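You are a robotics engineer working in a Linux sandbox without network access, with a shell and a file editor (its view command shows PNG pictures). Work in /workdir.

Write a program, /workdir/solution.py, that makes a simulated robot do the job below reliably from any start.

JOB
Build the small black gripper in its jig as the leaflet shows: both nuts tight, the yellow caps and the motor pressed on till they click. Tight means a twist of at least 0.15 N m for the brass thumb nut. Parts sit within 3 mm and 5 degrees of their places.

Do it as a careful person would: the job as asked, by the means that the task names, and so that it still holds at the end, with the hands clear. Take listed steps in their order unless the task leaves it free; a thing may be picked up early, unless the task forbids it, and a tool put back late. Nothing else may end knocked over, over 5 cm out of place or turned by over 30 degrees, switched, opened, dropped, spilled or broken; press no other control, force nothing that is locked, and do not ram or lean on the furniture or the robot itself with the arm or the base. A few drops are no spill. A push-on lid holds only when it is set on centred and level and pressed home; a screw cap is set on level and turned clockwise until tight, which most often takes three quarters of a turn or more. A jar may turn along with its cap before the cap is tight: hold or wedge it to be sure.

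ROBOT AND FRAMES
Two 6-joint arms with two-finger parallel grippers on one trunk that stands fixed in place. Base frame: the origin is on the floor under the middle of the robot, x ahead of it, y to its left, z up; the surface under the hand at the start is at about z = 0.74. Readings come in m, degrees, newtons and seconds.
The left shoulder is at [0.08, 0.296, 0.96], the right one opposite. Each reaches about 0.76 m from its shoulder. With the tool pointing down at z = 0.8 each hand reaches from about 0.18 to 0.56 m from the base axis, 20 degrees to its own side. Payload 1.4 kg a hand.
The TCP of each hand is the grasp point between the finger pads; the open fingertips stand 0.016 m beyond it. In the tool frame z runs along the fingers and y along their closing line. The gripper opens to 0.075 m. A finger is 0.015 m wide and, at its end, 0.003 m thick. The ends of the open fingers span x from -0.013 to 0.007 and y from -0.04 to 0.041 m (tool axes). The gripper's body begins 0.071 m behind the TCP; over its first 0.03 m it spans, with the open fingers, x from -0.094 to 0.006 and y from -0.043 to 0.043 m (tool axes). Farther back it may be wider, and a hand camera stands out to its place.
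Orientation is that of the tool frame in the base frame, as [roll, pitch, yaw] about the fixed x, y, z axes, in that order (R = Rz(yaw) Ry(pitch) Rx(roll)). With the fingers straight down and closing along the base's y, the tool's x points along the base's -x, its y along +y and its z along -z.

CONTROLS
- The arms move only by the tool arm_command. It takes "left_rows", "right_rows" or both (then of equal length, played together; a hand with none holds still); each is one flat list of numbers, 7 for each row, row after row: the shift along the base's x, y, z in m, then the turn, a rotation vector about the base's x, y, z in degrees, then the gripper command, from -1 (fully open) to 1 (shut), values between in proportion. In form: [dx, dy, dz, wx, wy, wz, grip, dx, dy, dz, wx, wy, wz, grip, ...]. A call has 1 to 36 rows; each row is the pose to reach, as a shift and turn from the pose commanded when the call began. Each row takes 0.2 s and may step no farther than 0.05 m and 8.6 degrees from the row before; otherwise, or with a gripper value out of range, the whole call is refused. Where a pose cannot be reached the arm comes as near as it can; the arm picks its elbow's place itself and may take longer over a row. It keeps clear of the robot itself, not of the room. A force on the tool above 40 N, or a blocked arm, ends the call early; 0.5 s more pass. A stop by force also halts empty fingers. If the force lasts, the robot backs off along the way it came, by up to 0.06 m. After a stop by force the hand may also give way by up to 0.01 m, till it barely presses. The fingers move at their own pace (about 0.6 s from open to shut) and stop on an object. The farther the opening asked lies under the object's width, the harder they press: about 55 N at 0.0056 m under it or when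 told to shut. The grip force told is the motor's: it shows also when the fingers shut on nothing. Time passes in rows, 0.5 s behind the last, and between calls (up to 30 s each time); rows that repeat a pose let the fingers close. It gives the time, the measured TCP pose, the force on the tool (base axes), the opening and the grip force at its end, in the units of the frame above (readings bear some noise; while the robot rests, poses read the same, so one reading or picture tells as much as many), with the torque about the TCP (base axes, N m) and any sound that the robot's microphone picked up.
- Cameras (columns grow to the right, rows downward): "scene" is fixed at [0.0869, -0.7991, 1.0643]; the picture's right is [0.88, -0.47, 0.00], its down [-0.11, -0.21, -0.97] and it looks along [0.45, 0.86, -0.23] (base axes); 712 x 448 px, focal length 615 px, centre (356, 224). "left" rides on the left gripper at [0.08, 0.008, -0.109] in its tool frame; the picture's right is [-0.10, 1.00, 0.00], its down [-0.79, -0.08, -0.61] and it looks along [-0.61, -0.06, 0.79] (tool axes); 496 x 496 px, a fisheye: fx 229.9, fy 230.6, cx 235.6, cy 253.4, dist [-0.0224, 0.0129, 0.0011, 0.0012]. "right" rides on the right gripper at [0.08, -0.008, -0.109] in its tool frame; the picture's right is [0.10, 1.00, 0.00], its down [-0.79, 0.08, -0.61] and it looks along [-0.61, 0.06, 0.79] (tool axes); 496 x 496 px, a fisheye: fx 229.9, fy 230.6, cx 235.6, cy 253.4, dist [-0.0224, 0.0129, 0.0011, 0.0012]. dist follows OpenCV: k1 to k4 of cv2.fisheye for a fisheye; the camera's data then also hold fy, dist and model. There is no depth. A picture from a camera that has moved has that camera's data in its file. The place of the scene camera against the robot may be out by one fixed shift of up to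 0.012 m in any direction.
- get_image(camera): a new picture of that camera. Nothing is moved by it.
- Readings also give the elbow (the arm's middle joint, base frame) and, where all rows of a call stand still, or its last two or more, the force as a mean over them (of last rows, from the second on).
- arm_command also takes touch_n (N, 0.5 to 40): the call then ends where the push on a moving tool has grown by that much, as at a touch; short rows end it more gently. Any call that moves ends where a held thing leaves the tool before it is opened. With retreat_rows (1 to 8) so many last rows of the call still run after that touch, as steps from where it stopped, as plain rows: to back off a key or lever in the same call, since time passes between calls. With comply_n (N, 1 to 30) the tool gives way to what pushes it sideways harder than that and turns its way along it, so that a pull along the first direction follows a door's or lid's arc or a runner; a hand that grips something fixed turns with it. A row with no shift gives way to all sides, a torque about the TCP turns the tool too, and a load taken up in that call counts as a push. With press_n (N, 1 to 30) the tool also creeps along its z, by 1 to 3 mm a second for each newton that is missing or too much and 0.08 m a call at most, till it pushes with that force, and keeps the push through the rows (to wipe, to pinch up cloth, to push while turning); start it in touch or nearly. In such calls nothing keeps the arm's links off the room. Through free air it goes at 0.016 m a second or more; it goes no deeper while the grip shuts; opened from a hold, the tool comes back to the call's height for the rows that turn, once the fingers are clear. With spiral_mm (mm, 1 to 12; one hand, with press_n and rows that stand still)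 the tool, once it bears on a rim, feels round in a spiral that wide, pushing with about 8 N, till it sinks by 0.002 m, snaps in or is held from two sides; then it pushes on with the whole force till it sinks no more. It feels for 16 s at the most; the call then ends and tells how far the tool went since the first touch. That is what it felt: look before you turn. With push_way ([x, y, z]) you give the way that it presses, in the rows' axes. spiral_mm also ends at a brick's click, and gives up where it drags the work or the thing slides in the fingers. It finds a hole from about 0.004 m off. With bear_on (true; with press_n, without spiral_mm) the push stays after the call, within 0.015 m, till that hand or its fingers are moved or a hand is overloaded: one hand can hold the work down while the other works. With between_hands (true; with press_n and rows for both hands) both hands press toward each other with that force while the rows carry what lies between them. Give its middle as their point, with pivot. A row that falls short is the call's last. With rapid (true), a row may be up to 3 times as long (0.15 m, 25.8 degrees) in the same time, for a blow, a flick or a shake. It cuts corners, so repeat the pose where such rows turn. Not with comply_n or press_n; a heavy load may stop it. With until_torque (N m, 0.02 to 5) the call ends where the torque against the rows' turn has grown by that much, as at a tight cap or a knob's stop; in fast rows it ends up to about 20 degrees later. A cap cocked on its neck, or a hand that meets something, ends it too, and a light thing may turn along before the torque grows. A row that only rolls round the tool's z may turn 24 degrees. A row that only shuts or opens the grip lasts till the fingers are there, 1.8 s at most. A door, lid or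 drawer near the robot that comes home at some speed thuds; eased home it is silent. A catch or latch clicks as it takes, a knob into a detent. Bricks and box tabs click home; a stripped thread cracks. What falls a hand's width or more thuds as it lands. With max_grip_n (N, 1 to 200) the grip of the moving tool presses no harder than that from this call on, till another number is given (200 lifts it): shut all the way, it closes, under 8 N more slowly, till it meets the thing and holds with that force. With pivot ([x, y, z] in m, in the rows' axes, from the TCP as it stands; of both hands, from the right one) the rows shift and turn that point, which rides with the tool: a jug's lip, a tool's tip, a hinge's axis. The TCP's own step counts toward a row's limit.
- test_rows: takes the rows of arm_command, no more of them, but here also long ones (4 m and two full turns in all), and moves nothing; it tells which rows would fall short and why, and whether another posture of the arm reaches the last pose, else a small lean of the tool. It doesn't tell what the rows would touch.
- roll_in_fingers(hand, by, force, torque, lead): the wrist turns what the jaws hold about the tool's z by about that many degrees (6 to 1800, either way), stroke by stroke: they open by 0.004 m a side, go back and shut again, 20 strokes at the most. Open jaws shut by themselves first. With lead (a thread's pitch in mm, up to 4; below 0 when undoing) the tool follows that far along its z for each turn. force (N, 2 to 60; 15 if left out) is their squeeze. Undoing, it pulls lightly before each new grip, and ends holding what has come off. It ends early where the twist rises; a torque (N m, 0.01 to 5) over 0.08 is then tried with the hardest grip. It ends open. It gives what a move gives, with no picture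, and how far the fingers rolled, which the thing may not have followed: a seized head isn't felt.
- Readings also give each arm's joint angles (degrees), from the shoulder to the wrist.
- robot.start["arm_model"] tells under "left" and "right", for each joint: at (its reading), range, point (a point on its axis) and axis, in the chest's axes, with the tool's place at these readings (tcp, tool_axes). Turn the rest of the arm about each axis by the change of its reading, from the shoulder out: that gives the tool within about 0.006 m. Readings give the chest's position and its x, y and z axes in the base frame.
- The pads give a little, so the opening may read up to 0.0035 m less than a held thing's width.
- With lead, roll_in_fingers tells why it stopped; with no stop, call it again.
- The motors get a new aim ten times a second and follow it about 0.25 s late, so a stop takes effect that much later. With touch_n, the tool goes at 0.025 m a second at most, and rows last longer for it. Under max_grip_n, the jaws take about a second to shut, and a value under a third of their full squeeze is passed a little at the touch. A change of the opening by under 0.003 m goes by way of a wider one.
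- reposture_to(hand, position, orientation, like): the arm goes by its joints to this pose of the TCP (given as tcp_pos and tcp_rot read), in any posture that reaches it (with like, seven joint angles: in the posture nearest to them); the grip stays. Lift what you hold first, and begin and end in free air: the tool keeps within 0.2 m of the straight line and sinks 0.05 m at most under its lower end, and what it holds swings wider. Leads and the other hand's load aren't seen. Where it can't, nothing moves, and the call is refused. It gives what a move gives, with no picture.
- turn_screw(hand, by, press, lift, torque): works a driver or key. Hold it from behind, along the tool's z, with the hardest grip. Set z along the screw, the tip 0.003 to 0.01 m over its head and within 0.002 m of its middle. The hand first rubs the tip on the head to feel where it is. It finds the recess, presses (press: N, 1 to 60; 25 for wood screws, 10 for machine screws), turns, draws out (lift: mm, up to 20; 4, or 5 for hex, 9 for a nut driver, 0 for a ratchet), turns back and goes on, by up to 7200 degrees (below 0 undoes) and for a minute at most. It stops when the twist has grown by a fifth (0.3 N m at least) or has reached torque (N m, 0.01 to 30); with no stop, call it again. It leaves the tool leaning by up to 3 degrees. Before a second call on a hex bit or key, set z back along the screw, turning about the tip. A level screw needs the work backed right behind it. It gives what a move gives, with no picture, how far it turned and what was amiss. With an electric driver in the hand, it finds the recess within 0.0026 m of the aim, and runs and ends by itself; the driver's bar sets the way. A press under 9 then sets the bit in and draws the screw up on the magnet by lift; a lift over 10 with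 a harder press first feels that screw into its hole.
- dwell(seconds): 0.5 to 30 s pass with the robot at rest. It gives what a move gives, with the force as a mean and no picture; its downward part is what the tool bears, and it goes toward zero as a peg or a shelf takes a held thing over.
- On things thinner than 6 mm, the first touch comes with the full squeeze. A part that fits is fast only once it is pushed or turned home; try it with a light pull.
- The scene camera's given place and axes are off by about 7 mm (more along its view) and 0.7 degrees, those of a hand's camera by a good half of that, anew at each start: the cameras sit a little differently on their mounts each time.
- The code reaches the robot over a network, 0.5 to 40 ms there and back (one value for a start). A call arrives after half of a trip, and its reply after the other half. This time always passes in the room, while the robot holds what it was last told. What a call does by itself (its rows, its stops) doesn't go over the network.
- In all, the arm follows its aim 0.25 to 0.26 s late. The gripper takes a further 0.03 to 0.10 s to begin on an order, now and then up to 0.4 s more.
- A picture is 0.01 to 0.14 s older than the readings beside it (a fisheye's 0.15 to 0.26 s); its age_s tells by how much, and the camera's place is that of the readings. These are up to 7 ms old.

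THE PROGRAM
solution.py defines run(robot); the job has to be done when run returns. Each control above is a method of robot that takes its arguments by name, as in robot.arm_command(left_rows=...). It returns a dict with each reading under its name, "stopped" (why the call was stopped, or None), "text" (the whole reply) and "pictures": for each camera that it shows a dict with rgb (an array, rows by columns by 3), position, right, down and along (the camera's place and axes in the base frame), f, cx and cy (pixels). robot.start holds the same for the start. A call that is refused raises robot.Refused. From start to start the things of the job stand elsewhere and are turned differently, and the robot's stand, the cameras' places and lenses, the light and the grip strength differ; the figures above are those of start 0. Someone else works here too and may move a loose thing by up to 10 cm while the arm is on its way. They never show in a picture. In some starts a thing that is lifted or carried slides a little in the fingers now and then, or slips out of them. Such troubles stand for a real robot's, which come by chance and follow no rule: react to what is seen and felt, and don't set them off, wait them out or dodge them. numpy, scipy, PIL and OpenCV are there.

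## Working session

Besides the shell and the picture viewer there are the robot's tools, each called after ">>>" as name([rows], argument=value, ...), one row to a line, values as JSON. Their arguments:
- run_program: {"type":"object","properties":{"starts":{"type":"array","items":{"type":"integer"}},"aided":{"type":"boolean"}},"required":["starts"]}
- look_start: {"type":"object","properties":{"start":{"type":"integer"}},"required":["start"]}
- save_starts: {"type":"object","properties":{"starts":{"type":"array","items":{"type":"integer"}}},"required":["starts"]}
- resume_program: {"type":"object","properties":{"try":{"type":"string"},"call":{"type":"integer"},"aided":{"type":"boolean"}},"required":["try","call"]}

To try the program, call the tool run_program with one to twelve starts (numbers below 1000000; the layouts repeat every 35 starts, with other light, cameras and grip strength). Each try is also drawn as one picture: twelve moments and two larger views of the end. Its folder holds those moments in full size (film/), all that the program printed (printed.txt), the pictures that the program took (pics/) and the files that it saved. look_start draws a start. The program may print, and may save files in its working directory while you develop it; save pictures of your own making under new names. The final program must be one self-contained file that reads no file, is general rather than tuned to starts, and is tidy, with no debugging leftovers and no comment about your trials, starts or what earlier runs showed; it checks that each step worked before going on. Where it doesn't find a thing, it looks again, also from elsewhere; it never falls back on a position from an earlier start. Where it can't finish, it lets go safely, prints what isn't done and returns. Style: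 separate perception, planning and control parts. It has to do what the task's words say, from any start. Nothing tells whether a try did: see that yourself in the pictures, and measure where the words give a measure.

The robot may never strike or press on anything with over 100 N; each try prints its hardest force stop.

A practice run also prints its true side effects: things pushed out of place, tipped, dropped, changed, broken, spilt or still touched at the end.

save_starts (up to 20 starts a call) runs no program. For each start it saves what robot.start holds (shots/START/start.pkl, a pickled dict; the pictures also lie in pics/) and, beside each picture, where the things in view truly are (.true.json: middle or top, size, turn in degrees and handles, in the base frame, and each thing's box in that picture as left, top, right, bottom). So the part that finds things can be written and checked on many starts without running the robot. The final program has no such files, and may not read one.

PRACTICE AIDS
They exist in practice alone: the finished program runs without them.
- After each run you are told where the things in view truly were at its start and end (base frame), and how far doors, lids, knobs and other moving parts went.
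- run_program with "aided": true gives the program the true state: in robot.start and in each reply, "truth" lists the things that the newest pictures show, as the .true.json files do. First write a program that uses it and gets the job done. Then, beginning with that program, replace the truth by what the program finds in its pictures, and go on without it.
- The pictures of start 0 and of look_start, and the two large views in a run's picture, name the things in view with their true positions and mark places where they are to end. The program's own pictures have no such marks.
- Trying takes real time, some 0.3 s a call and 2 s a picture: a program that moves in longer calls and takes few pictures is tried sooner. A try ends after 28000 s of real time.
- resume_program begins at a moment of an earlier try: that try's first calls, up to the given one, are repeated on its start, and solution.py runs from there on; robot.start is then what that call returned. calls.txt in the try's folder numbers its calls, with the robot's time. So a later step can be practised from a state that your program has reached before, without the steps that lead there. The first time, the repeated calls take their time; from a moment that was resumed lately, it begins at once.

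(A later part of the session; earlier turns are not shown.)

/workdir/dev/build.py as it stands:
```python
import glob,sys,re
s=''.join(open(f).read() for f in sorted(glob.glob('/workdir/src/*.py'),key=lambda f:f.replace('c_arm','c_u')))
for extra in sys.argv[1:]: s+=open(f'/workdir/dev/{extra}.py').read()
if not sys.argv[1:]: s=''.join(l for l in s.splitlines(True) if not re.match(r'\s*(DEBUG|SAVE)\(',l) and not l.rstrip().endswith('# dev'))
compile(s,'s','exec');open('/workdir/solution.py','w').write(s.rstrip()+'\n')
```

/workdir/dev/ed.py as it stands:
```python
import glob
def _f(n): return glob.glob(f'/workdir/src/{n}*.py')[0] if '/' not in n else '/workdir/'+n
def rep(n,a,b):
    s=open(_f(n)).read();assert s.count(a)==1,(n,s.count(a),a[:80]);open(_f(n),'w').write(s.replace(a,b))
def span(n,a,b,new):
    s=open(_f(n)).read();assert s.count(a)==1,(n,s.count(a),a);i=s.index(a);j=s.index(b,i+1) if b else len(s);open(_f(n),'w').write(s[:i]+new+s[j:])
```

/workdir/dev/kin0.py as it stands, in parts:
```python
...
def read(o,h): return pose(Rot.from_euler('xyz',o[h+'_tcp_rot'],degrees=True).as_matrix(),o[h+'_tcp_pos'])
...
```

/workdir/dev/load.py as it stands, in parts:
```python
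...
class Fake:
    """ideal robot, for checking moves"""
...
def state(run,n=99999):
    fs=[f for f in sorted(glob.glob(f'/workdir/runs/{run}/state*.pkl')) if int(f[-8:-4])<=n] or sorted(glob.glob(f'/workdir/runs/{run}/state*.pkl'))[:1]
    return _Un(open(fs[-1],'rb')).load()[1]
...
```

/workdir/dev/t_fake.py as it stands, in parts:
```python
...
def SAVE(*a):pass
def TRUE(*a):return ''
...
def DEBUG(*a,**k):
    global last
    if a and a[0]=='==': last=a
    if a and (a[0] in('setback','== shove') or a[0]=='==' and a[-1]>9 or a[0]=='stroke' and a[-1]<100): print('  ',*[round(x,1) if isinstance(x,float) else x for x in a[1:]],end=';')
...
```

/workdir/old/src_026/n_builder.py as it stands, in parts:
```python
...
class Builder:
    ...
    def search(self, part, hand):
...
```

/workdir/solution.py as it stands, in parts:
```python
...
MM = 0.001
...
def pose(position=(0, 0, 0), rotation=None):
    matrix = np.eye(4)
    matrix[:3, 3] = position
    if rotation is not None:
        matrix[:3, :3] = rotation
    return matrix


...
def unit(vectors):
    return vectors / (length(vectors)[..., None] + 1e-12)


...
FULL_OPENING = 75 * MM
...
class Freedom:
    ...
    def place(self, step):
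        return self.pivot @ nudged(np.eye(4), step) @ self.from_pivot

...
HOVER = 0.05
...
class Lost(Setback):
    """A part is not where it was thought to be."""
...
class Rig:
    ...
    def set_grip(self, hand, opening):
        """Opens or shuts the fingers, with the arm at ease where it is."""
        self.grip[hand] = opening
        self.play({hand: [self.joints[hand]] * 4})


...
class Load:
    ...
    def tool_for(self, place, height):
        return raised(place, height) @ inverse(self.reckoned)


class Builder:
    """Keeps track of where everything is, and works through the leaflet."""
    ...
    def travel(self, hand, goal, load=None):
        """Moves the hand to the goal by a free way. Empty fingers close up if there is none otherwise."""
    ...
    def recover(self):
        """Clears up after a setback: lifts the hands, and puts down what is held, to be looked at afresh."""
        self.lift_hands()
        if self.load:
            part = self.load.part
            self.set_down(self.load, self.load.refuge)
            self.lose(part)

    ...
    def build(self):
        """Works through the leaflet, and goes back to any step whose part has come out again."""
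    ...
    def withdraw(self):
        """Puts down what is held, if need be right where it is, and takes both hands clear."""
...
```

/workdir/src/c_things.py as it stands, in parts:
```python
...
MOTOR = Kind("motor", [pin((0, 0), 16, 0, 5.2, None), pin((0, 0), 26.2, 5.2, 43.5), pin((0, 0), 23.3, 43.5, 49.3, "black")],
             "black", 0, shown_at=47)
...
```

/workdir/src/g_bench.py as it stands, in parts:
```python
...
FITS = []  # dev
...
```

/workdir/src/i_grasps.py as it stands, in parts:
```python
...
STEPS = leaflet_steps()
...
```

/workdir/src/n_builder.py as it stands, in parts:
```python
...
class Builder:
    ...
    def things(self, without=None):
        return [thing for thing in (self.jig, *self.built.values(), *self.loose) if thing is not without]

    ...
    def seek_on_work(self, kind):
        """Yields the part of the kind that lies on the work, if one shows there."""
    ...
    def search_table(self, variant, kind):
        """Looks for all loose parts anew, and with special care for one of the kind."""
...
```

```bash
cd /workdir && cat src/c_things.py; cat dev/harness.py
```

```text
def pin(centre, diameter, bottom, top, material="metal"):
    return Solid(material, bottom, top, circle(centre, diameter), spacing=0.8)


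def both_sides(solids):
    return solids + [solid.mirror() for solid in solids]


TABLE = 0.74
JIG_PLATE = 10 * MM
JIG_LETTERING = np.array([(-42, -76, 0), (42, -76, 0), (42, -66, 0), (-42, -66, 0)]) * MM
LEAFLET_LEAN = 30 * DEG
PEDESTAL_FRONT, PEDESTAL_SIDE, PEDESTAL_HEIGHT = 0.165, 0.46, 0.16
LINK_ANGLE = 40
LINK_ARM = 42 * np.array([np.cos(LINK_ANGLE * DEG), np.sin(LINK_ANGLE * DEG)])
GEAR_PIN, IDLER_PIN = np.array([16.3, 0.0]), np.array([8.0, 24.0])
STUD, PINION_PIN, SENSOR_SEAT = np.array([46.0, -28.2]), np.array([-16.3, -26.4]), np.array([18.0, -29.0])
FINGER_TAB = np.array([-27.9, 67.0])
THREAD = 6 * MM
PLATE_OUTLINE = rounded([(-55, -41), (55, -41), (55, 13), (17, 13), (17, 33), (-17, 33), (-17, 13), (-55, 13)],
                        [6.5, 6.5, 6.5, 0, 6.5, 6.5, 0, 6.5])


def jig_solids():
    def slot(centre, start, end):
        bend = arc(centre, 7.4, LINK_ANGLE + 90, LINK_ANGLE - 90, 20)
        run_out = [point + LINK_ARM * (at - point[axis]) / LINK_ARM[axis]
                   for point, (axis, at) in ((bend[0], start), (bend[-1], end))]
        return np.vstack([run_out[0], bend, run_out[1]])

    rest = np.vstack([slot(GEAR_PIN + LINK_ARM, (0, 29), (1, 19.3)), (64, 19.3), (64, 66.2), (29, 66.2),
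                      slot(IDLER_PIN + LINK_ARM, (0, 29), (0, 29))])
    return [Solid("plate", -JIG_PLATE / MM, 0, box(-84.2, -79.3, 84.2, 115), spacing=3)] + both_sides([
        Solid("green", 0, 4.9, [(42, -47.8), (62, -47.8), (62, -33.9), (55.8, -33.9), (55.8, -41.5), (42, -41.5)]),
        Solid("green", 0, 4.9, [(42, 14), (55.8, 14), (55.8, 4.3), (62, 4.3), (62, 20.2), (42, 20.2)]),
        Solid("green", 0, 15.4, box(15.2, 88.3, 26.8, 103.9)),
        Solid(None, 0, 8, box(29, 19.3, 64, 66.2)),
        Solid("green", 8, 10, rest)])


def body_solids():
    return [Solid("black", 0, 8, PLATE_OUTLINE), Solid("black", 0, 16, box(-14.5, -60, 14.5, -41)),
            pin(PINION_PIN, 5.5, 8, 14.5), pin(SENSOR_SEAT - (6, 0), 4, 8, 14), pin(SENSOR_SEAT + (6, 0), 4, 8, 14),
            *both_sides([pin(GEAR_PIN, 6, 8, 20.5), pin(IDLER_PIN, 6, 8, 20.5),
                         pin(STUD, 11.6, 8, 16.5), pin(STUD, 5.4, 16.5, 34)])]


def idler_solids():
    outline = np.vstack([arc((0, 0), 6.5, 90, 270), arc((42, 0), 6.5, -90, 90)])
    return [Solid("metal", 0, 7, outline, [circle((0, 0), 6.7)]), pin((42, 0), 6, 7, 23)]


def gear_link_solids():
    gear = teeth(16, 13.5, 17.5, 3.0, 1.4, 17.0)
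    gear = gear[(gear[:, 0] < 0) | (abs(gear[:, 1]) > 7)]
    outline = np.vstack([gear, (12, -6.5), arc((42, 0), 6.5, -90, 90), (12, 6.5)])
    return [Solid("metal", 0, 7, outline, [circle((0, 0), 6.7)]), pin((42, 0), 6, 7, 23)]


def finger_solids():
    spine = np.array([(0, 0), IDLER_PIN - GEAR_PIN, (FINGER_TAB[0], 52), (FINGER_TAB[0], 75.5)])
    ways = unit(np.diff(spine, axis=0))
    angles, normals = np.arctan2(ways[:, 1], ways[:, 0]) / DEG, ways[:, ::-1] * (1, -1)
    widths = np.array([7.5, 7.0, 6.9])
    mitres = np.array([np.linalg.solve(normals[i:i + 2], widths[i:i + 2]) for i in (0, 1)])
    outline = np.vstack([arc(spine[0], widths[0], angles[0] + 90, angles[0] + 270), spine[1:3] + mitres,
                         arc(spine[3], widths[2], angles[2] - 90, angles[2] + 90), (spine[1:3] - mitres)[::-1]])
    return [Solid("black", 0, 7, outline, [circle(hole, 6.7) for hole in spine[:2]]),
            Solid("black", 7, 25, box(*(FINGER_TAB - (2.7, 11)), *(FINGER_TAB + (2.7, 11))))]


def cover_solids():
    holes = [circle(at * (side, 1), size) for side in (-1, 1) for at, size in ((GEAR_PIN, 7.5), (IDLER_PIN, 7.5), (STUD, 6.3))]
    return [Solid("black", 0, 6, PLATE_OUTLINE, holes + [circle(PINION_PIN, 17)])]


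class Kind:
    """A kind of thing: its shape, its colour at the height shown_at, and the turn that maps it on itself."""

    def __init__(self, name, solids, tone=None, period=360, shown_at=5):
        self.name, self.shape, self.tone = name, Shape(solids), tone
        self.period, self.shown_at = period * DEG, shown_at * MM
        self.upright, self.rest = self, np.eye(4)


class ToppledKind:
    """A kind of part that lies on another of its sides. It is found and held like a kind of its own."""

    def __init__(self, upright, turn):
        self.upright, self.rest = upright, pose(-(upright.shape.points @ turn[2]).min() * UP, turn)
        self.shape = ToppledShape(upright.shape, self.rest)
        self.tone = "steel" if upright is MOTOR else upright.tone
        self.period, self.shown_at = 2 * np.pi, self.shape.middle[2]


@functools.lru_cache(maxsize=None)
def sides_of(kind):
    """The kind itself, and the ways in which it is likely to lie after a fall."""
    sides = [kind]
    for (x, y, z), height in sorted(zip(*kind.shape.stable_faces()), key=lambda face: face[1]):
        turn = rot_y(np.arctan2(np.hypot(x, y), -z)) @ rot_z(-wrapped(np.arctan2(y, x), kind.period or 1e-9))
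        same_upside_down = z > 0.99 and kind in (PAD, SENSOR)
        if height < 24 * MM and not same_upside_down and all(turn[2] @ side.rest[2, :3] < np.cos(20 * DEG) for side in sides):
            sides.append(ToppledKind(kind, turn))
    return sides


class Thing:
    """One thing of a kind, at a pose. A fit tells the extent of its edges in sight, and scores how well they show."""

    def __init__(self, kind, place, score=1.0, extent=0.0):
        self.kind, self.place, self.score, self.extent = kind, place, score, extent

    @property
    def middle(self):
        return apply(self.place, self.kind.shape.middle)

    @property
    def on_table(self):
        return self.place[2, 3] < TABLE + 5 * MM and tilt_of(self.place) < 3 * DEG

    def overlaps(self, other):
        """Whether the two claim the same patch of the table."""
        small, large = sorted((self, other), key=lambda thing: thing.kind.shape.radius)
        if length(self.middle[:2] - other.middle[:2]) > large.kind.shape.radius + small.kind.shape.radius:
            return False
        heights = large.kind.shape.height_at(apply(inverse(large.place) @ small.place, small.kind.shape.sole))
        return np.mean(heights > large.kind.shape.low[2]) > 0.25


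JIG = Kind("jig", jig_solids())
BODY = Kind("body", body_solids(), "black")
BRASS_LINK = Kind("brass gear link", gear_link_solids(), "brass")
STEEL_LINK = Kind("steel gear link", gear_link_solids(), "steel")
IDLER = Kind("idler link", idler_solids(), "steel")
SENSOR = Kind("sensor", [Solid("blue", 0, 8, box(-12, -7, 12, 7, 2), [circle((x, 0), 4.8) for x in (-6, 6)], 0.8)], "blue", 180)
PINION = Kind("pinion", [Solid("white", 0, 7, teeth(10, 7.7, 11.5, 3.0, 1.4, 0), [circle((0, 0), 6)], 0.8),
                         pin((0, 0), 8, 7, 21.5, "white")], "white", 36)
LEFT_FINGER = Kind("left finger", [solid.mirror() for solid in finger_solids()], "black")
RIGHT_FINGER = Kind("right finger", finger_solids(), "black")
CAP = Kind("cap", [Solid("yellow", 0, 10.3, circle((0, 0), 13.6), [circle((0, 0), 6.5)], 0.8),
                   pin((0, 0), 11.2, 10.3, 12.6)], "yellow", 0)
PAD = Kind("pad", [Solid("red", 0, 16, box(-7.5, -15, 7.5, 15, 1.0), [box(-3.5, -11.4, 3.5, 11.4)])], "red", 180)
COVER = Kind("cover", cover_solids(), "black")
NUT = Kind("nut", [Solid("metal", bottom, top, circle((0, 0), size), [circle((0, 0), 6.5)])
                   for bottom, top, size in ((0, 4.8, 14), (4.8, 15.8, 23.5))], "brass", 0)
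MOTOR = Kind("motor", [pin((0, 0), 16, 0, 5.2, None), pin((0, 0), 26.2, 5.2, 43.5), pin((0, 0), 23.3, 43.5, 49.3, "black")],
             "black", 0, shown_at=47)

# A robot finger in the tool's axes, with y counted from its pad: the outline that the hand's
# camera sees, and cross-sections as (z, x of its back, y of its inner face, y of its outer face).
FINGER_OUTLINE = np.array([(6.3, 23.3, -49.8), (6.3, 15.9, -31.8), (6.3, 7.6, -12.0), (6.3, 3.1, 13.2), (5.9, 2.6, 16.0),
                           (6.0, 0.1, 14.9), (-4.3, -0.2, 14.0), (-20.7, 0.3, -2.4), (-44.3, 2.2, -27.0)]) * MM
FINGER_SECTIONS = np.array([(16, -4, 0, 2.8), (-12, -28, 0.8, 7.6), (-48, -80, 3, 23), (-60, -93, 3.6, 24)]) * MM
FINGER_FRONT = 6.3 * MM
FULL_OPENING = 75 * MM


class OpenFingers:
    """The outline of the fully opened fingers, for locating the hand in its own camera."""

    def __init__(self):
        rows = []
        outwards = [(0, 1, 0)] * 4 + [(0, 0, 1)] + [(0, -1, 0)] * 3
        for side in ((1, 1, 1), (1, -1, 1)):
            for start, end, outward in zip(FINGER_OUTLINE, FINGER_OUTLINE[1:], outwards):
                count = max(2, round(length(end - start) / (1.5 * MM)))
                for share in (np.arange(count) + 0.5) / count:
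                    point = start + share * (end - start) + (0, FULL_OPENING / 2, 0)
                    rows.append(np.array([point, unit(end - start), outward]) * side)
        self.edges = Edges(*np.swapaxes(rows, 0, 1), np.full(len(rows), MATERIALS.index("black")))

    def edges_from(self, _eye):
        return self.edges


@functools.lru_cache(maxsize=None)
def hand_hulls(opening_mm, margin=1.5 * MM):
    """The fingers and the gripper's body, as things that block a view."""
    corner_sets = [list(itertools.product((-0.095, 0.01), (-0.063, 0.063), (-0.09, -0.05))),
                   list(itertools.product((-0.078, -0.01), (-0.034, 0.034), (-0.25, -0.09)))]
    for side in (-1, 1):
        sections = [[(x, side * (opening_mm * MM / 2 + y), z) for x in (back, FINGER_FRONT) for y in faces]
                    for z, back, *faces in FINGER_SECTIONS]
        corner_sets += [lower + upper for lower, upper in zip(sections, sections[1:])]
    return Hulls(corner_sets, margin)



# ---- development harness (not part of the final program) ----
import pickle as _pk, time as _time, os as _os, glob as _glob, json as _json, traceback as _tb
np.set_printoptions(precision=1, suppress=True, linewidth=220, floatmode='fixed')
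U = np.r_[[MM] * 3, [DEG] * 3]
_log = None; _rec = None
def DEBUG(*a, **k):
    if a: print('%3d' % _rec.n, *[('%.2f' % v if isinstance(v, float) else v) for v in a], file=_log, flush=True)
    if 'fit' in k:
        v, sights, x = k['fit']
        if _ov.get('n') != _rec.n:
            _ov.update(n=_rec.n, L=[])
        _ov['L'].append(np.vstack([s.project(x) for s in sights] + [np.zeros((0, 2))]))
        if len(sights) == 1 and sights[0].shape is not JIG.shape: _ov.update(c=v.project(apply(sights[0].pose_of(x), sights[0].shape.middle)), sc=3 if sights[0].shape.radius < 0.04 else 2)
        c, sc = _ov.get('c', (240, 240)), _ov.get('sc', 2)
        M = np.array([[-sc, 0, 190 + sc * c[0]], [0, -sc, 120 + sc * c[1]]], float)
        im = cv2.warpAffine(v.rgb[..., ::-1], M, (380, 260), flags=cv2.INTER_CUBIC); im = (255 * (im / 255.) ** 0.7).astype('u1'); raw = im.copy()
        for P, col in zip(_ov['L'], ((255, 0, 255), (255, 255, 0), (0, 255, 0), (0, 0, 255))):
            for q in P @ M[:, :2].T + M[:, 2]: cv2.circle(im, tuple(np.round(q * 8).astype(int)), 3, col, -1, cv2.LINE_AA, 3)
        cv2.imwrite('fit%04d.jpg' % _rec.n, np.hstack([raw, im]), [cv2.IMWRITE_JPEG_QUALITY, 93])
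_ov = {}
def TRUE(thing):
    T = _rec.last.get('truth') or []
    T = T.get('things', []) if isinstance(T, dict) else T
    T = [t for t in T if thing.kind.upright.name.split()[-1] in t['name'].split()[-1]]
    if not T: return ''
    t = min(T, key=lambda t: length(np.array(t['centre']) - thing.middle))
    return 'TRUE %s' % np.r_[(t['centre'] - thing.middle) / MM, wrapped(t['yaw'] - yaw_of(thing.place) / DEG, thing.kind.period / DEG or 360), t.get('tilt', 0)]
class _P(_pk.Pickler):
    def persistent_id(s, o):
        if isinstance(o, Kind): return ('kind', o.name)
        if isinstance(o, ToppledKind): return ('side', o.upright.name, o.rest[2, :3].tolist())
        if isinstance(o, _Rec): return ('robot', 0)
        if isinstance(o, type) and globals().get(o.__name__) is o and o.__module__ == Kind.__module__: return ('class', o.__name__)
class _Un(_pk.Unpickler):
    def persistent_load(s, p):
        if p[0] == 'robot': return _rec
        if p[0] == 'class': return globals()[p[1]]
        k = [k for k in globals().values() if isinstance(k, Kind) and k.name == p[1]][0]
        return k if p[0] == 'kind' else max(sides_of(k), key=lambda s: s.rest[2, :3] @ p[2])
class _Rec:
    def __init__(s, robot):
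        s._r = robot; s.start = robot.start; s.Refused = robot.Refused; s.n = 0; s.last = robot.start
        s._f = open('calls.pkl', 'wb'); _pk.dump(('start', {}, robot.start), s._f)
    def __getattr__(s, name):
        if name.startswith('_'): raise AttributeError(name)
        def call(**k):
            o = getattr(s._r, name)(**k); s.n += 1
            _pk.dump((name, k, o), s._f); s._f.flush(); s.last = o
            if name != 'get_image':
                extra = [l for l in o['text'].split('\n') if not l.startswith(('left_', 'right_', 'chest', 'time', 'stops so far')) and 'joints allow' not in l]
                if extra: DEBUG('   [t=%.0f]' % o.get('time_s', 0), ' | '.join(extra)[:400])
            return o
        return call
def _key(o): return '%s_%s' % ('_'.join('%.3f' % v for v in o['left_tcp_pos']), '_'.join('%.3f' % v for v in o['right_tcp_pos']))
def SAVE(b, tag, *extra):
    if 'time_s' not in _rec.last: b.rig.reading = _rec.dwell(seconds=0.5)
    o = _rec.last
    with open('state%04d.pkl' % _rec.n, 'wb') as f: _P(f).dump((_rec.n, b, extra))
    with open('/workdir/runs/index.txt', 'a') as f: print(_os.path.abspath('state%04d.pkl' % _rec.n), *o['left_tcp_pos'], *o['right_tcp_pos'], o['time_s'] * 1e-4, file=f)
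    DEBUG('SAVED', tag, 't=%.0f' % o['time_s'])
def run(robot):
    global _log, _rec
    cv2.setNumThreads(1); t = _time.time(); _log = open('log.txt', 'w'); _rec = _Rec(robot); o = robot.start
    try:
        if o['time_s'] > 0:
            rows = [l.split() for l in open('/workdir/runs/index.txt')][::-1]
            gap, f = min((length(np.array(r[1:], float) - np.r_[o['left_tcp_pos'], o['right_tcp_pos'], o['time_s'] * 1e-4]), r[0]) for r in rows)
            if 'STATE' in globals(): gap, f = 1, STATE
            _rec.n, b, extra = _Un(open(f, 'rb')).load(); DEBUG('resumed', f, gap * 1000); b.rig.heard = []
            if gap > 0.0015:
                b.rig.reading = o; _rec.n += 1000
                for h in HANDS: b.rig.aim[h] = b.rig._read_pose(h); b.rig.joints[h] = b.arms[h].backward(b.rig.aim[h])
            for l, t_ in b.built.items(): t_.place = b.jig.place @ STEPS[l].seat
        else:
            b, extra = Builder(_rec), (); b.survey(); SAVE(b, 'survey')
        experiment(b, *extra)
    except Exception:
        DEBUG(_tb.format_exc()); print(_tb.format_exc()[-90:])
    print('real %.0f cpu %.0f' % (_time.time() - t, _time.process_time()))
```

```bash
cd /workdir && echo >> src/b_shape.py && cat > dev/lint.py <<'E'
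import ast,re,collections,builtins
s=open('/workdir/solution.py').read();t=ast.parse(s);L=s.split('\n')
words=collections.Counter(re.findall(r'\w+',s))
top=set(dir(builtins))
for n in t.body:
    for m in ([n] if isinstance(n,(ast.FunctionDef,ast.ClassDef)) else ast.walk(n)):
        if isinstance(m,(ast.FunctionDef,ast.ClassDef)): top.add(m.name)
        if isinstance(m,ast.Name) and isinstance(m.ctx,ast.Store): top.add(m.id)
        if isinstance(m,ast.alias): top.add((m.asname or m.name).split('.')[0])
for w in top-set(dir(builtins)):
    if words[w]<2: print('unused',w)
attrs={n.attr for n in ast.walk(t) if isinstance(n,ast.Attribute) and isinstance(n.ctx,ast.Load)}
for n in ast.walk(t):
    if isinstance(n,ast.Attribute) and isinstance(n.ctx,ast.Store) and n.attr not in attrs: print('attr never read',n.attr,n.lineno)
    if isinstance(n,ast.ClassDef):
        for m in n.body:
            if isinstance(m,ast.FunctionDef) and not m.name.startswith('__') and m.name not in attrs: print('unused method',m.name)
fs=[n for n in t.body if isinstance(n,ast.FunctionDef)]+[m for n in t.body if isinstance(n,ast.ClassDef) for m in n.body if isinstance(m,ast.FunctionDef)]
for f in fs:
    st={m.id for m in ast.walk(f) if isinstance(m,ast.Name) and isinstance(m.ctx,ast.Store)}|{m.arg for m in ast.walk(f) if isinstance(m,ast.arg)}|{m.name for m in ast.walk(f) if isinstance(m,(ast.FunctionDef,ast.ExceptHandler)) and m is not f}
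    ld={m.id for m in ast.walk(f) if isinstance(m,ast.Name) and isinstance(m.ctx,ast.Load)}
    for w in st-ld-{'self',None}:
        if not w.startswith('_'): print('unused local',f.name,w)
    for w in ld-st-top: print('UNDEFINED',f.name,w)
for i,l in enumerate(L):
    if re.match(r'(def |class |@)',l) and not L[i-1].startswith('@') and (L[i-1] or L[i-2] or not L[i-3]): print('blank lines',i+1,l)
    if len(l)>140 or l!=l.rstrip(): print('long',i+1)
    if re.search(r'DEBUG|SAVE\(|TRUE\(|FITS|# dev',l): print('leftover',i+1,l)
    if i>2 and not(l or L[i-1] or L[i-2]): print('gap',i+1)
E
python dev/build.py; python dev/lint.py; cat > dev/x4.py <<'E'
def experiment(b, *extra):
    real = Builder.insert; rng = np.random.default_rng(int(b.jig.place[0, 3] * 1e6))
    DROPS = {rng.choice(["right gear link", "cover", "motor", "none"], p=[.15, .35, .25, .25]): 1} if not extra else {}
    def insert(self, step, load, drawn):
        if DROPS.get(step.label):
            DROPS[step.label] -= 1
            way = (load.part.place[:3, 3] - drawn[:3, 3]) * (1, 1, 0); off = unit(way) * rng.uniform(0, 0.09)
            self.travel(load.hand, load.tool_for(pose(off) @ drawn, HOVER), load)
            self.rig.set_grip(load.hand, min(load.grasp.width + 0.02, FULL_OPENING)); DEBUG("NOTE DROP", off / MM)
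            raise Lost("dropped")
        real(self, step, load, drawn)
    Builder.insert = insert
    try:
        if extra: b.recover()
        b.build(); DEBUG("NOTE", "DONE")
    finally: b.withdraw()
E
sed -n '/^# Perception/,$p' src/d_vision.py | head -60; grep -n "thud" runs/0{26,27,28,29,30,31,32}*/log.txt | cut -c1-120 | head -30
```

```text
attr never read views 990
long 2036
# Perception: fitting the models to the pictures
# ======================================================================================


def sample(image, pixels):
    """The image's values at sub-pixel places, given as an array of shape (rows, columns, 2)."""
    return cv2.remap(image, pixels.astype(np.float32), None, cv2.INTER_LINEAR)


class View:
    """One picture of a hand's camera, with the fisheye's model and the state of the arm."""

    FIELD = 246.0
    USEFUL_ROWS = 400

    def __init__(self, picture, arm, joints, trend, opening):
        self.rgb = np.asarray(picture["rgb"])
        self.focal = np.array([picture["f"], picture["fy"]])
        self.centre = np.array([picture["cx"], picture["cy"]])
        self.distortion = np.r_[np.asarray(picture["dist"])[::-1], 1.0]
        self.gain = 140.0 / max(np.percentile(self.rgb[20:230:2, 100:380:2, 1], 75), 70)
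        self.arm, self.joints, self.trend, self.opening = arm, joints, trend, opening
        self.camera = self.reckoned_camera()

    def reckoned_camera(self, errors=None):
        return self.arm.tool(self.joints, self.trend, errors) @ self.arm.mount(errors)

    def own_hand(self, margin=1.5 * MM):
        """The hand that carries the camera, as a blocker."""
        return hand_hulls(round(self.opening / MM), margin), inverse(self.arm.mount())

    def pixels_of(self, points):
        return self.project(apply(inverse(self.camera), points))

    def free_pixels(self):
        """A mask of the pixels that show the room rather than the hand or the lens's rim."""
        grid = np.dstack(np.meshgrid(*[np.arange(1.5, len(self.rgb), 4)] * 2))
        hand, mount = hand_hulls(round(self.opening / MM), 4 * MM), self.arm.mount()
        hidden = hand.hides(apply(mount, self.rays(grid.reshape(-1, 2))), mount[:3, 3]).reshape(grid.shape[:2])
        return cv2.resize((self.shows(grid) & ~hidden).astype(np.uint8), self.rgb.shape[:2])

    def project(self, points):
        """Pixels of points that are given in the camera's frame."""
        off_axis = length(points[..., :2]) + 1e-12
        angle = np.arctan2(off_axis, points[..., 2])
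        scale = angle * np.polyval(self.distortion, angle ** 2) / off_axis
        return self.centre + self.focal * scale[..., None] * points[..., :2]

    def rays(self, pixels):
        plane = (np.asarray(pixels, float) - self.centre) / self.focal
        angle = bent = length(plane)
        for _ in range(4):
            angle = bent / np.polyval(self.distortion, angle ** 2)
        return np.concatenate([unit(plane) * np.sin(angle)[..., None], np.cos(angle)[..., None]], -1)

    def shows(self, pixels):
        inside = (pixels > 4).all(-1) & (pixels < (self.rgb.shape[1] - 5, self.USEFUL_ROWS - 5)).all(-1)
        return inside & (length(pixels - self.centre) < self.FIELD)

    def edge_strength(self, pixels, normals, materials, blur):
```

```bash
cd /workdir && sed -n '985,995p;2036p' solution.py; sed -n 60,199p src/d_vision.py
```

```text
class TopView:
    """Several views laid flat on the table, in colours that are relative to the table's own."""

    def __init__(self, views, grid, height=5 * MM):
        self.views, self.grid = views, grid
        points = grid.points(height)
        tones, weights = np.zeros(grid.shape + (3,), np.float32), np.zeros(grid.shape, np.float32)
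        for view in views:
            pixels = view.pixels_of(points)
            rays = view.camera[:3, 3] - points
        return collections.Counter(step.kind for step in STEPS.values()) - collections.Counter(thing.kind.upright for thing in self.things())

    def edge_strength(self, pixels, normals, materials, blur):
        """How well the picture at pixels (edges x trials x 2) looks like each edge."""
        across, down = gradients(self, blur)
        normals = normals.astype(np.float32)[:, None]
        fall = -(sample(across, pixels) * normals[..., :1] + sample(down, pixels) * normals[..., 1:])
        colours = np.array(list(EDGE_COLOURS.values()), np.float32)[materials]
        strength = np.einsum("nkc,nc->nk", fall, colours)
        metal = materials == METAL
        if metal.any():
            red, green, blue = np.moveaxis(fall[metal], -1, 0)
            strength[metal] = np.hypot(0.5 * red + 0.5 * green, 2.0 * blue - 1.4 * red)
        return np.maximum(strength, 0)


@functools.lru_cache(maxsize=10)
def gradients(view, blur):
    smooth = cv2.GaussianBlur(view.rgb[:view.USEFUL_ROWS].astype(np.float32), (0, 0), blur)
    scale = view.gain * np.hypot(blur, 0.9) / 8
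    return [cv2.Sobel(smooth, -1, *order, scale=scale) for order in ((1, 0), (0, 1))]


class Sighting:
    """The edges of one thing in one view. pose_of(x) is the thing's pose in the camera's frame."""

    def __init__(self, view, shape, pose_of, blockers=(), unknowns=slice(None)):
        self.view, self.shape, self.pose_of = view, shape, pose_of
        self.blockers, self.unknowns = blockers, unknowns
        self.support, self.count = 0.0, 0

    def choose_edges(self, x):
        """Keeps the edges that are in sight; blockers are (thing, pose in the camera's frame)."""
        seen = self.pose_of(x)
        edges = self.shape.edges_from(inverse(seen)[:3, 3])
        edges = edges[self.view.shows(self.view.project(apply(seen, edges.points)))]
        for blocker, place in self.blockers:
            into = inverse(place)
            edges = edges[~blocker.hides(apply(into @ seen, edges.points), into[:3, 3])]
        self.edges, self.count = edges, len(edges)
        self.pixels = self.project(x)
        along = self.view.project(apply(seen, edges.points + MM * edges.tangents)) - self.pixels
        outward = self.view.project(apply(seen, edges.points + MM * edges.outward)) - self.pixels
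        normals = unit(along[:, ::-1] * (1, -1))
        self.normals = normals * np.where(np.sum(normals * outward, 1) < 0, -1, 1)[:, None]
        self.share = np.clip(length(along) / 2, 0.05, 1.0)

    def project(self, x):
        return self.view.project(apply(self.pose_of(x), self.edges.points))

    def slopes(self, x, scales):
        """How far each edge point moves in the picture for one unit of each unknown."""
        slopes = np.zeros(self.pixels.shape + (len(x),))
        slopes[..., self.unknowns] = np.stack([self.project(x + 1e-3 * step) - self.pixels
                                               for step in np.diag(scales)[self.unknowns]], -1) * 1e3
        return slopes

    def find_candidates(self, reach):
        """The three strongest edges of the picture along each edge point's normal."""
        offsets = np.arange(-reach, reach + 0.1, 0.5)
        places = self.pixels[:, None] + offsets[:, None] * self.normals[:, None]
        profile = self.view.edge_strength(places, self.normals, self.edges.materials, 0.6)
        before, at, after = profile[:, :-4], profile[:, 2:-2], profile[:, 4:]
        peaks = np.where((at >= profile[:, 1:-3]) & (at > profile[:, 3:-1]), at, 0)
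        exact = offsets[2:-2] + np.clip(0.5 * (after - before) / np.maximum(2 * at - before - after, 1e-3), -0.6, 0.6)
        best = np.argsort(-peaks, 1)[:, :3]
        self.found = np.take_along_axis(exact, best, 1)
        self.quality = clearness(np.take_along_axis(peaks, best, 1))

    def pull(self, moved, width):
        """For edge points moved so far: the way left to the picture's edge, and its weight."""
        gaps = self.found - moved[:, None]
        liking = self.quality * np.exp(-0.5 * (gaps / width) ** 2)
        total = liking.sum(1) + 1e-9
        self.support = np.average(liking.max(1), weights=self.share)
        weights = self.share * self.quality[np.arange(len(gaps)), liking.argmax(1)]
        return (liking * gaps).sum(1) / total, weights * total / (total + 0.15)


def clearness(strength):
    return strength ** 2 / (strength ** 2 + 5.0 ** 2)


def mean_support(sightings):
    return np.average([sighting.support for sighting in sightings], weights=[sighting.count + 1e-6 for sighting in sightings])


def align(sightings, spread, start=None, reaches=(6, 3)):
    """Finds the unknowns x for which the models' edges lie on the pictures' edges.

    spread tells how far from zero each unknown is expected. Returns x and the information
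    matrix that the pictures give about it.
    """
    spread = np.asarray(spread, float)
    x = np.zeros(len(spread)) if start is None else np.array(start, float)
    information = np.zeros((len(x), len(x)))
    for reach in reaches:
        for sighting in sightings:
            sighting.choose_edges(x)
        used = [sighting for sighting in sightings if sighting.count >= 6]
        slopes = [np.einsum("nck,nc->nk", sighting.slopes(x, spread), sighting.normals) for sighting in used]
        for sighting in used:
            sighting.find_candidates(reach + 1)
        step = np.zeros(len(x))
        for width in np.geomspace(reach / 2.5, max(0.7, reach / 6), 8):
            information, gradient = np.zeros_like(information), -(x / spread + step)
            for sighting, slope in zip(used, slopes):
                gaps, weights = sighting.pull(slope @ step, width)
                weighted = slope.T * weights / width ** 2
                information += weighted @ slope
                gradient += weighted @ gaps
            step += np.linalg.solve(information + np.eye(len(x)), gradient)
        x += step * spread
    return x, information / np.outer(spread, spread)


def sweep(sightings, start, steps, blur=1.2, most=130, penalties=0.0):
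    """Tries all the given steps from start. Returns the best unknowns and their score."""
    scores, total = np.zeros(len(steps)), 1e-9
    for sighting in sightings:
        sighting.choose_edges(start)
        if sighting.count < 6:
            continue
        some = np.random.default_rng(0).permutation(sighting.count)[:most]
        slopes = sighting.slopes(start, np.full(len(start), 0.01))[some] * 100
        for batch in (slice(first, first + 4000) for first in range(0, len(steps), 4000)):
            places = sighting.pixels[some, None] + np.swapaxes(slopes @ steps[batch].T, 1, 2)
            strength = sighting.view.edge_strength(places, sighting.normals[some], sighting.edges.materials[some], blur)
            scores[batch] += sighting.share[some] @ (strength / (strength + 8.0))
        total += sighting.share[some].sum()
    best = np.argmax(scores / total - penalties)
    return start + steps[best], scores[best] / total


def lattice(*axes):
    """All combinations of steps; each axis is (half range, pitch), or None to stay."""
    ranges = [[0.0] if axis is None else axis[1] * np.arange(-round(axis[0] / axis[1]), round(axis[0] / axis[1]) + 1)
              for axis in axes]
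    return np.array(list(itertools.product(*ranges)))
```

```bash
cd /workdir && cat > /tmp/e.py <<'E'
exec(open('dev/ed.py').read())
rep('f_','self.views, self.grid = views, grid','self.grid = grid')
rep('n_','''        return collections.Counter(step.kind for step in STEPS.values()) - collections.Counter(thing.kind.upright for thing in self.things())
''','''        needed = collections.Counter(step.kind for step in STEPS.values())
        return needed - collections.Counter(thing.kind.upright for thing in self.things())
''')
E
python /tmp/e.py; python dev/build.py; python dev/lint.py; export OMP_NUM_THREADS=1 OPENBLAS_NUM_THREADS=1; (python dev/t_fake.py 0.3 0.1 034_start146 034_start153 034_start149 034_start159 028_start80 > /tmp/o0 2>&1 & cat > /tmp/t.py <<'E'
exec(open('/workdir/dev/load.py').read())
def TRUE(*a): return ''
cv2.setNumThreads(1)
run,sn,fits,name=[c for c in pickle.load(open('/tmp/cases.pkl','rb')) if c[3]=='motor'][0]
s=state(run,sn);V,T=pickle.load(open(f'/tmp/case_{run}_{sn}.pkl','rb'))
b=Builder(Fake(0));b.jig,b.loose,b.built,b.table,b.surroundings=s.jig,s.loose,s.built,T,s.surroundings
it=itertools.cycle(V);b.rig.look=lambda h:next(it)
print(list(b.seek_on_work(MOTOR)));b.search_table(0,MOTOR);print([(p.kind.upright.name,p.middle) for p in b.loose])
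E
python /tmp/t.py; wait); cat /tmp/o0; python dev/build.py x4 harness; cp -r src old/src_035; df -h /workdir | tail -1
```

```text
onwork 0.6654215157005501 [472.11  81.97 758.96] 0.6657129426479639 [-1. -0.  0.] 43.42391820059085 
[<__main__.Thing object at 0x7fc5525763c0>]
onwork 0.6643717753609778 [472.07  81.95 759.  ] 0.6665187701932144 [-1. -0.  0.] 26.90866520830283 
NOTE resurvey 0
[('motor', array([0.47, 0.08, 0.76]))]
034_start146: <steel gear link t50 e106,52> <idler link t50 e104,51> <pad t50 e149,52> sim 1206 cpu 7
034_start153:   right pad right 30.0 50.0 False 10.1; sim 1022 cpu 5
034_start149: sim 1168 cpu 8
034_start159:   right idler link left 5.8 45.0 False 10.2; sim 1343 cpu 10
028_start80: sim 1080 cpu 7
/dev/vda        252G   15G   67G  19% /
```

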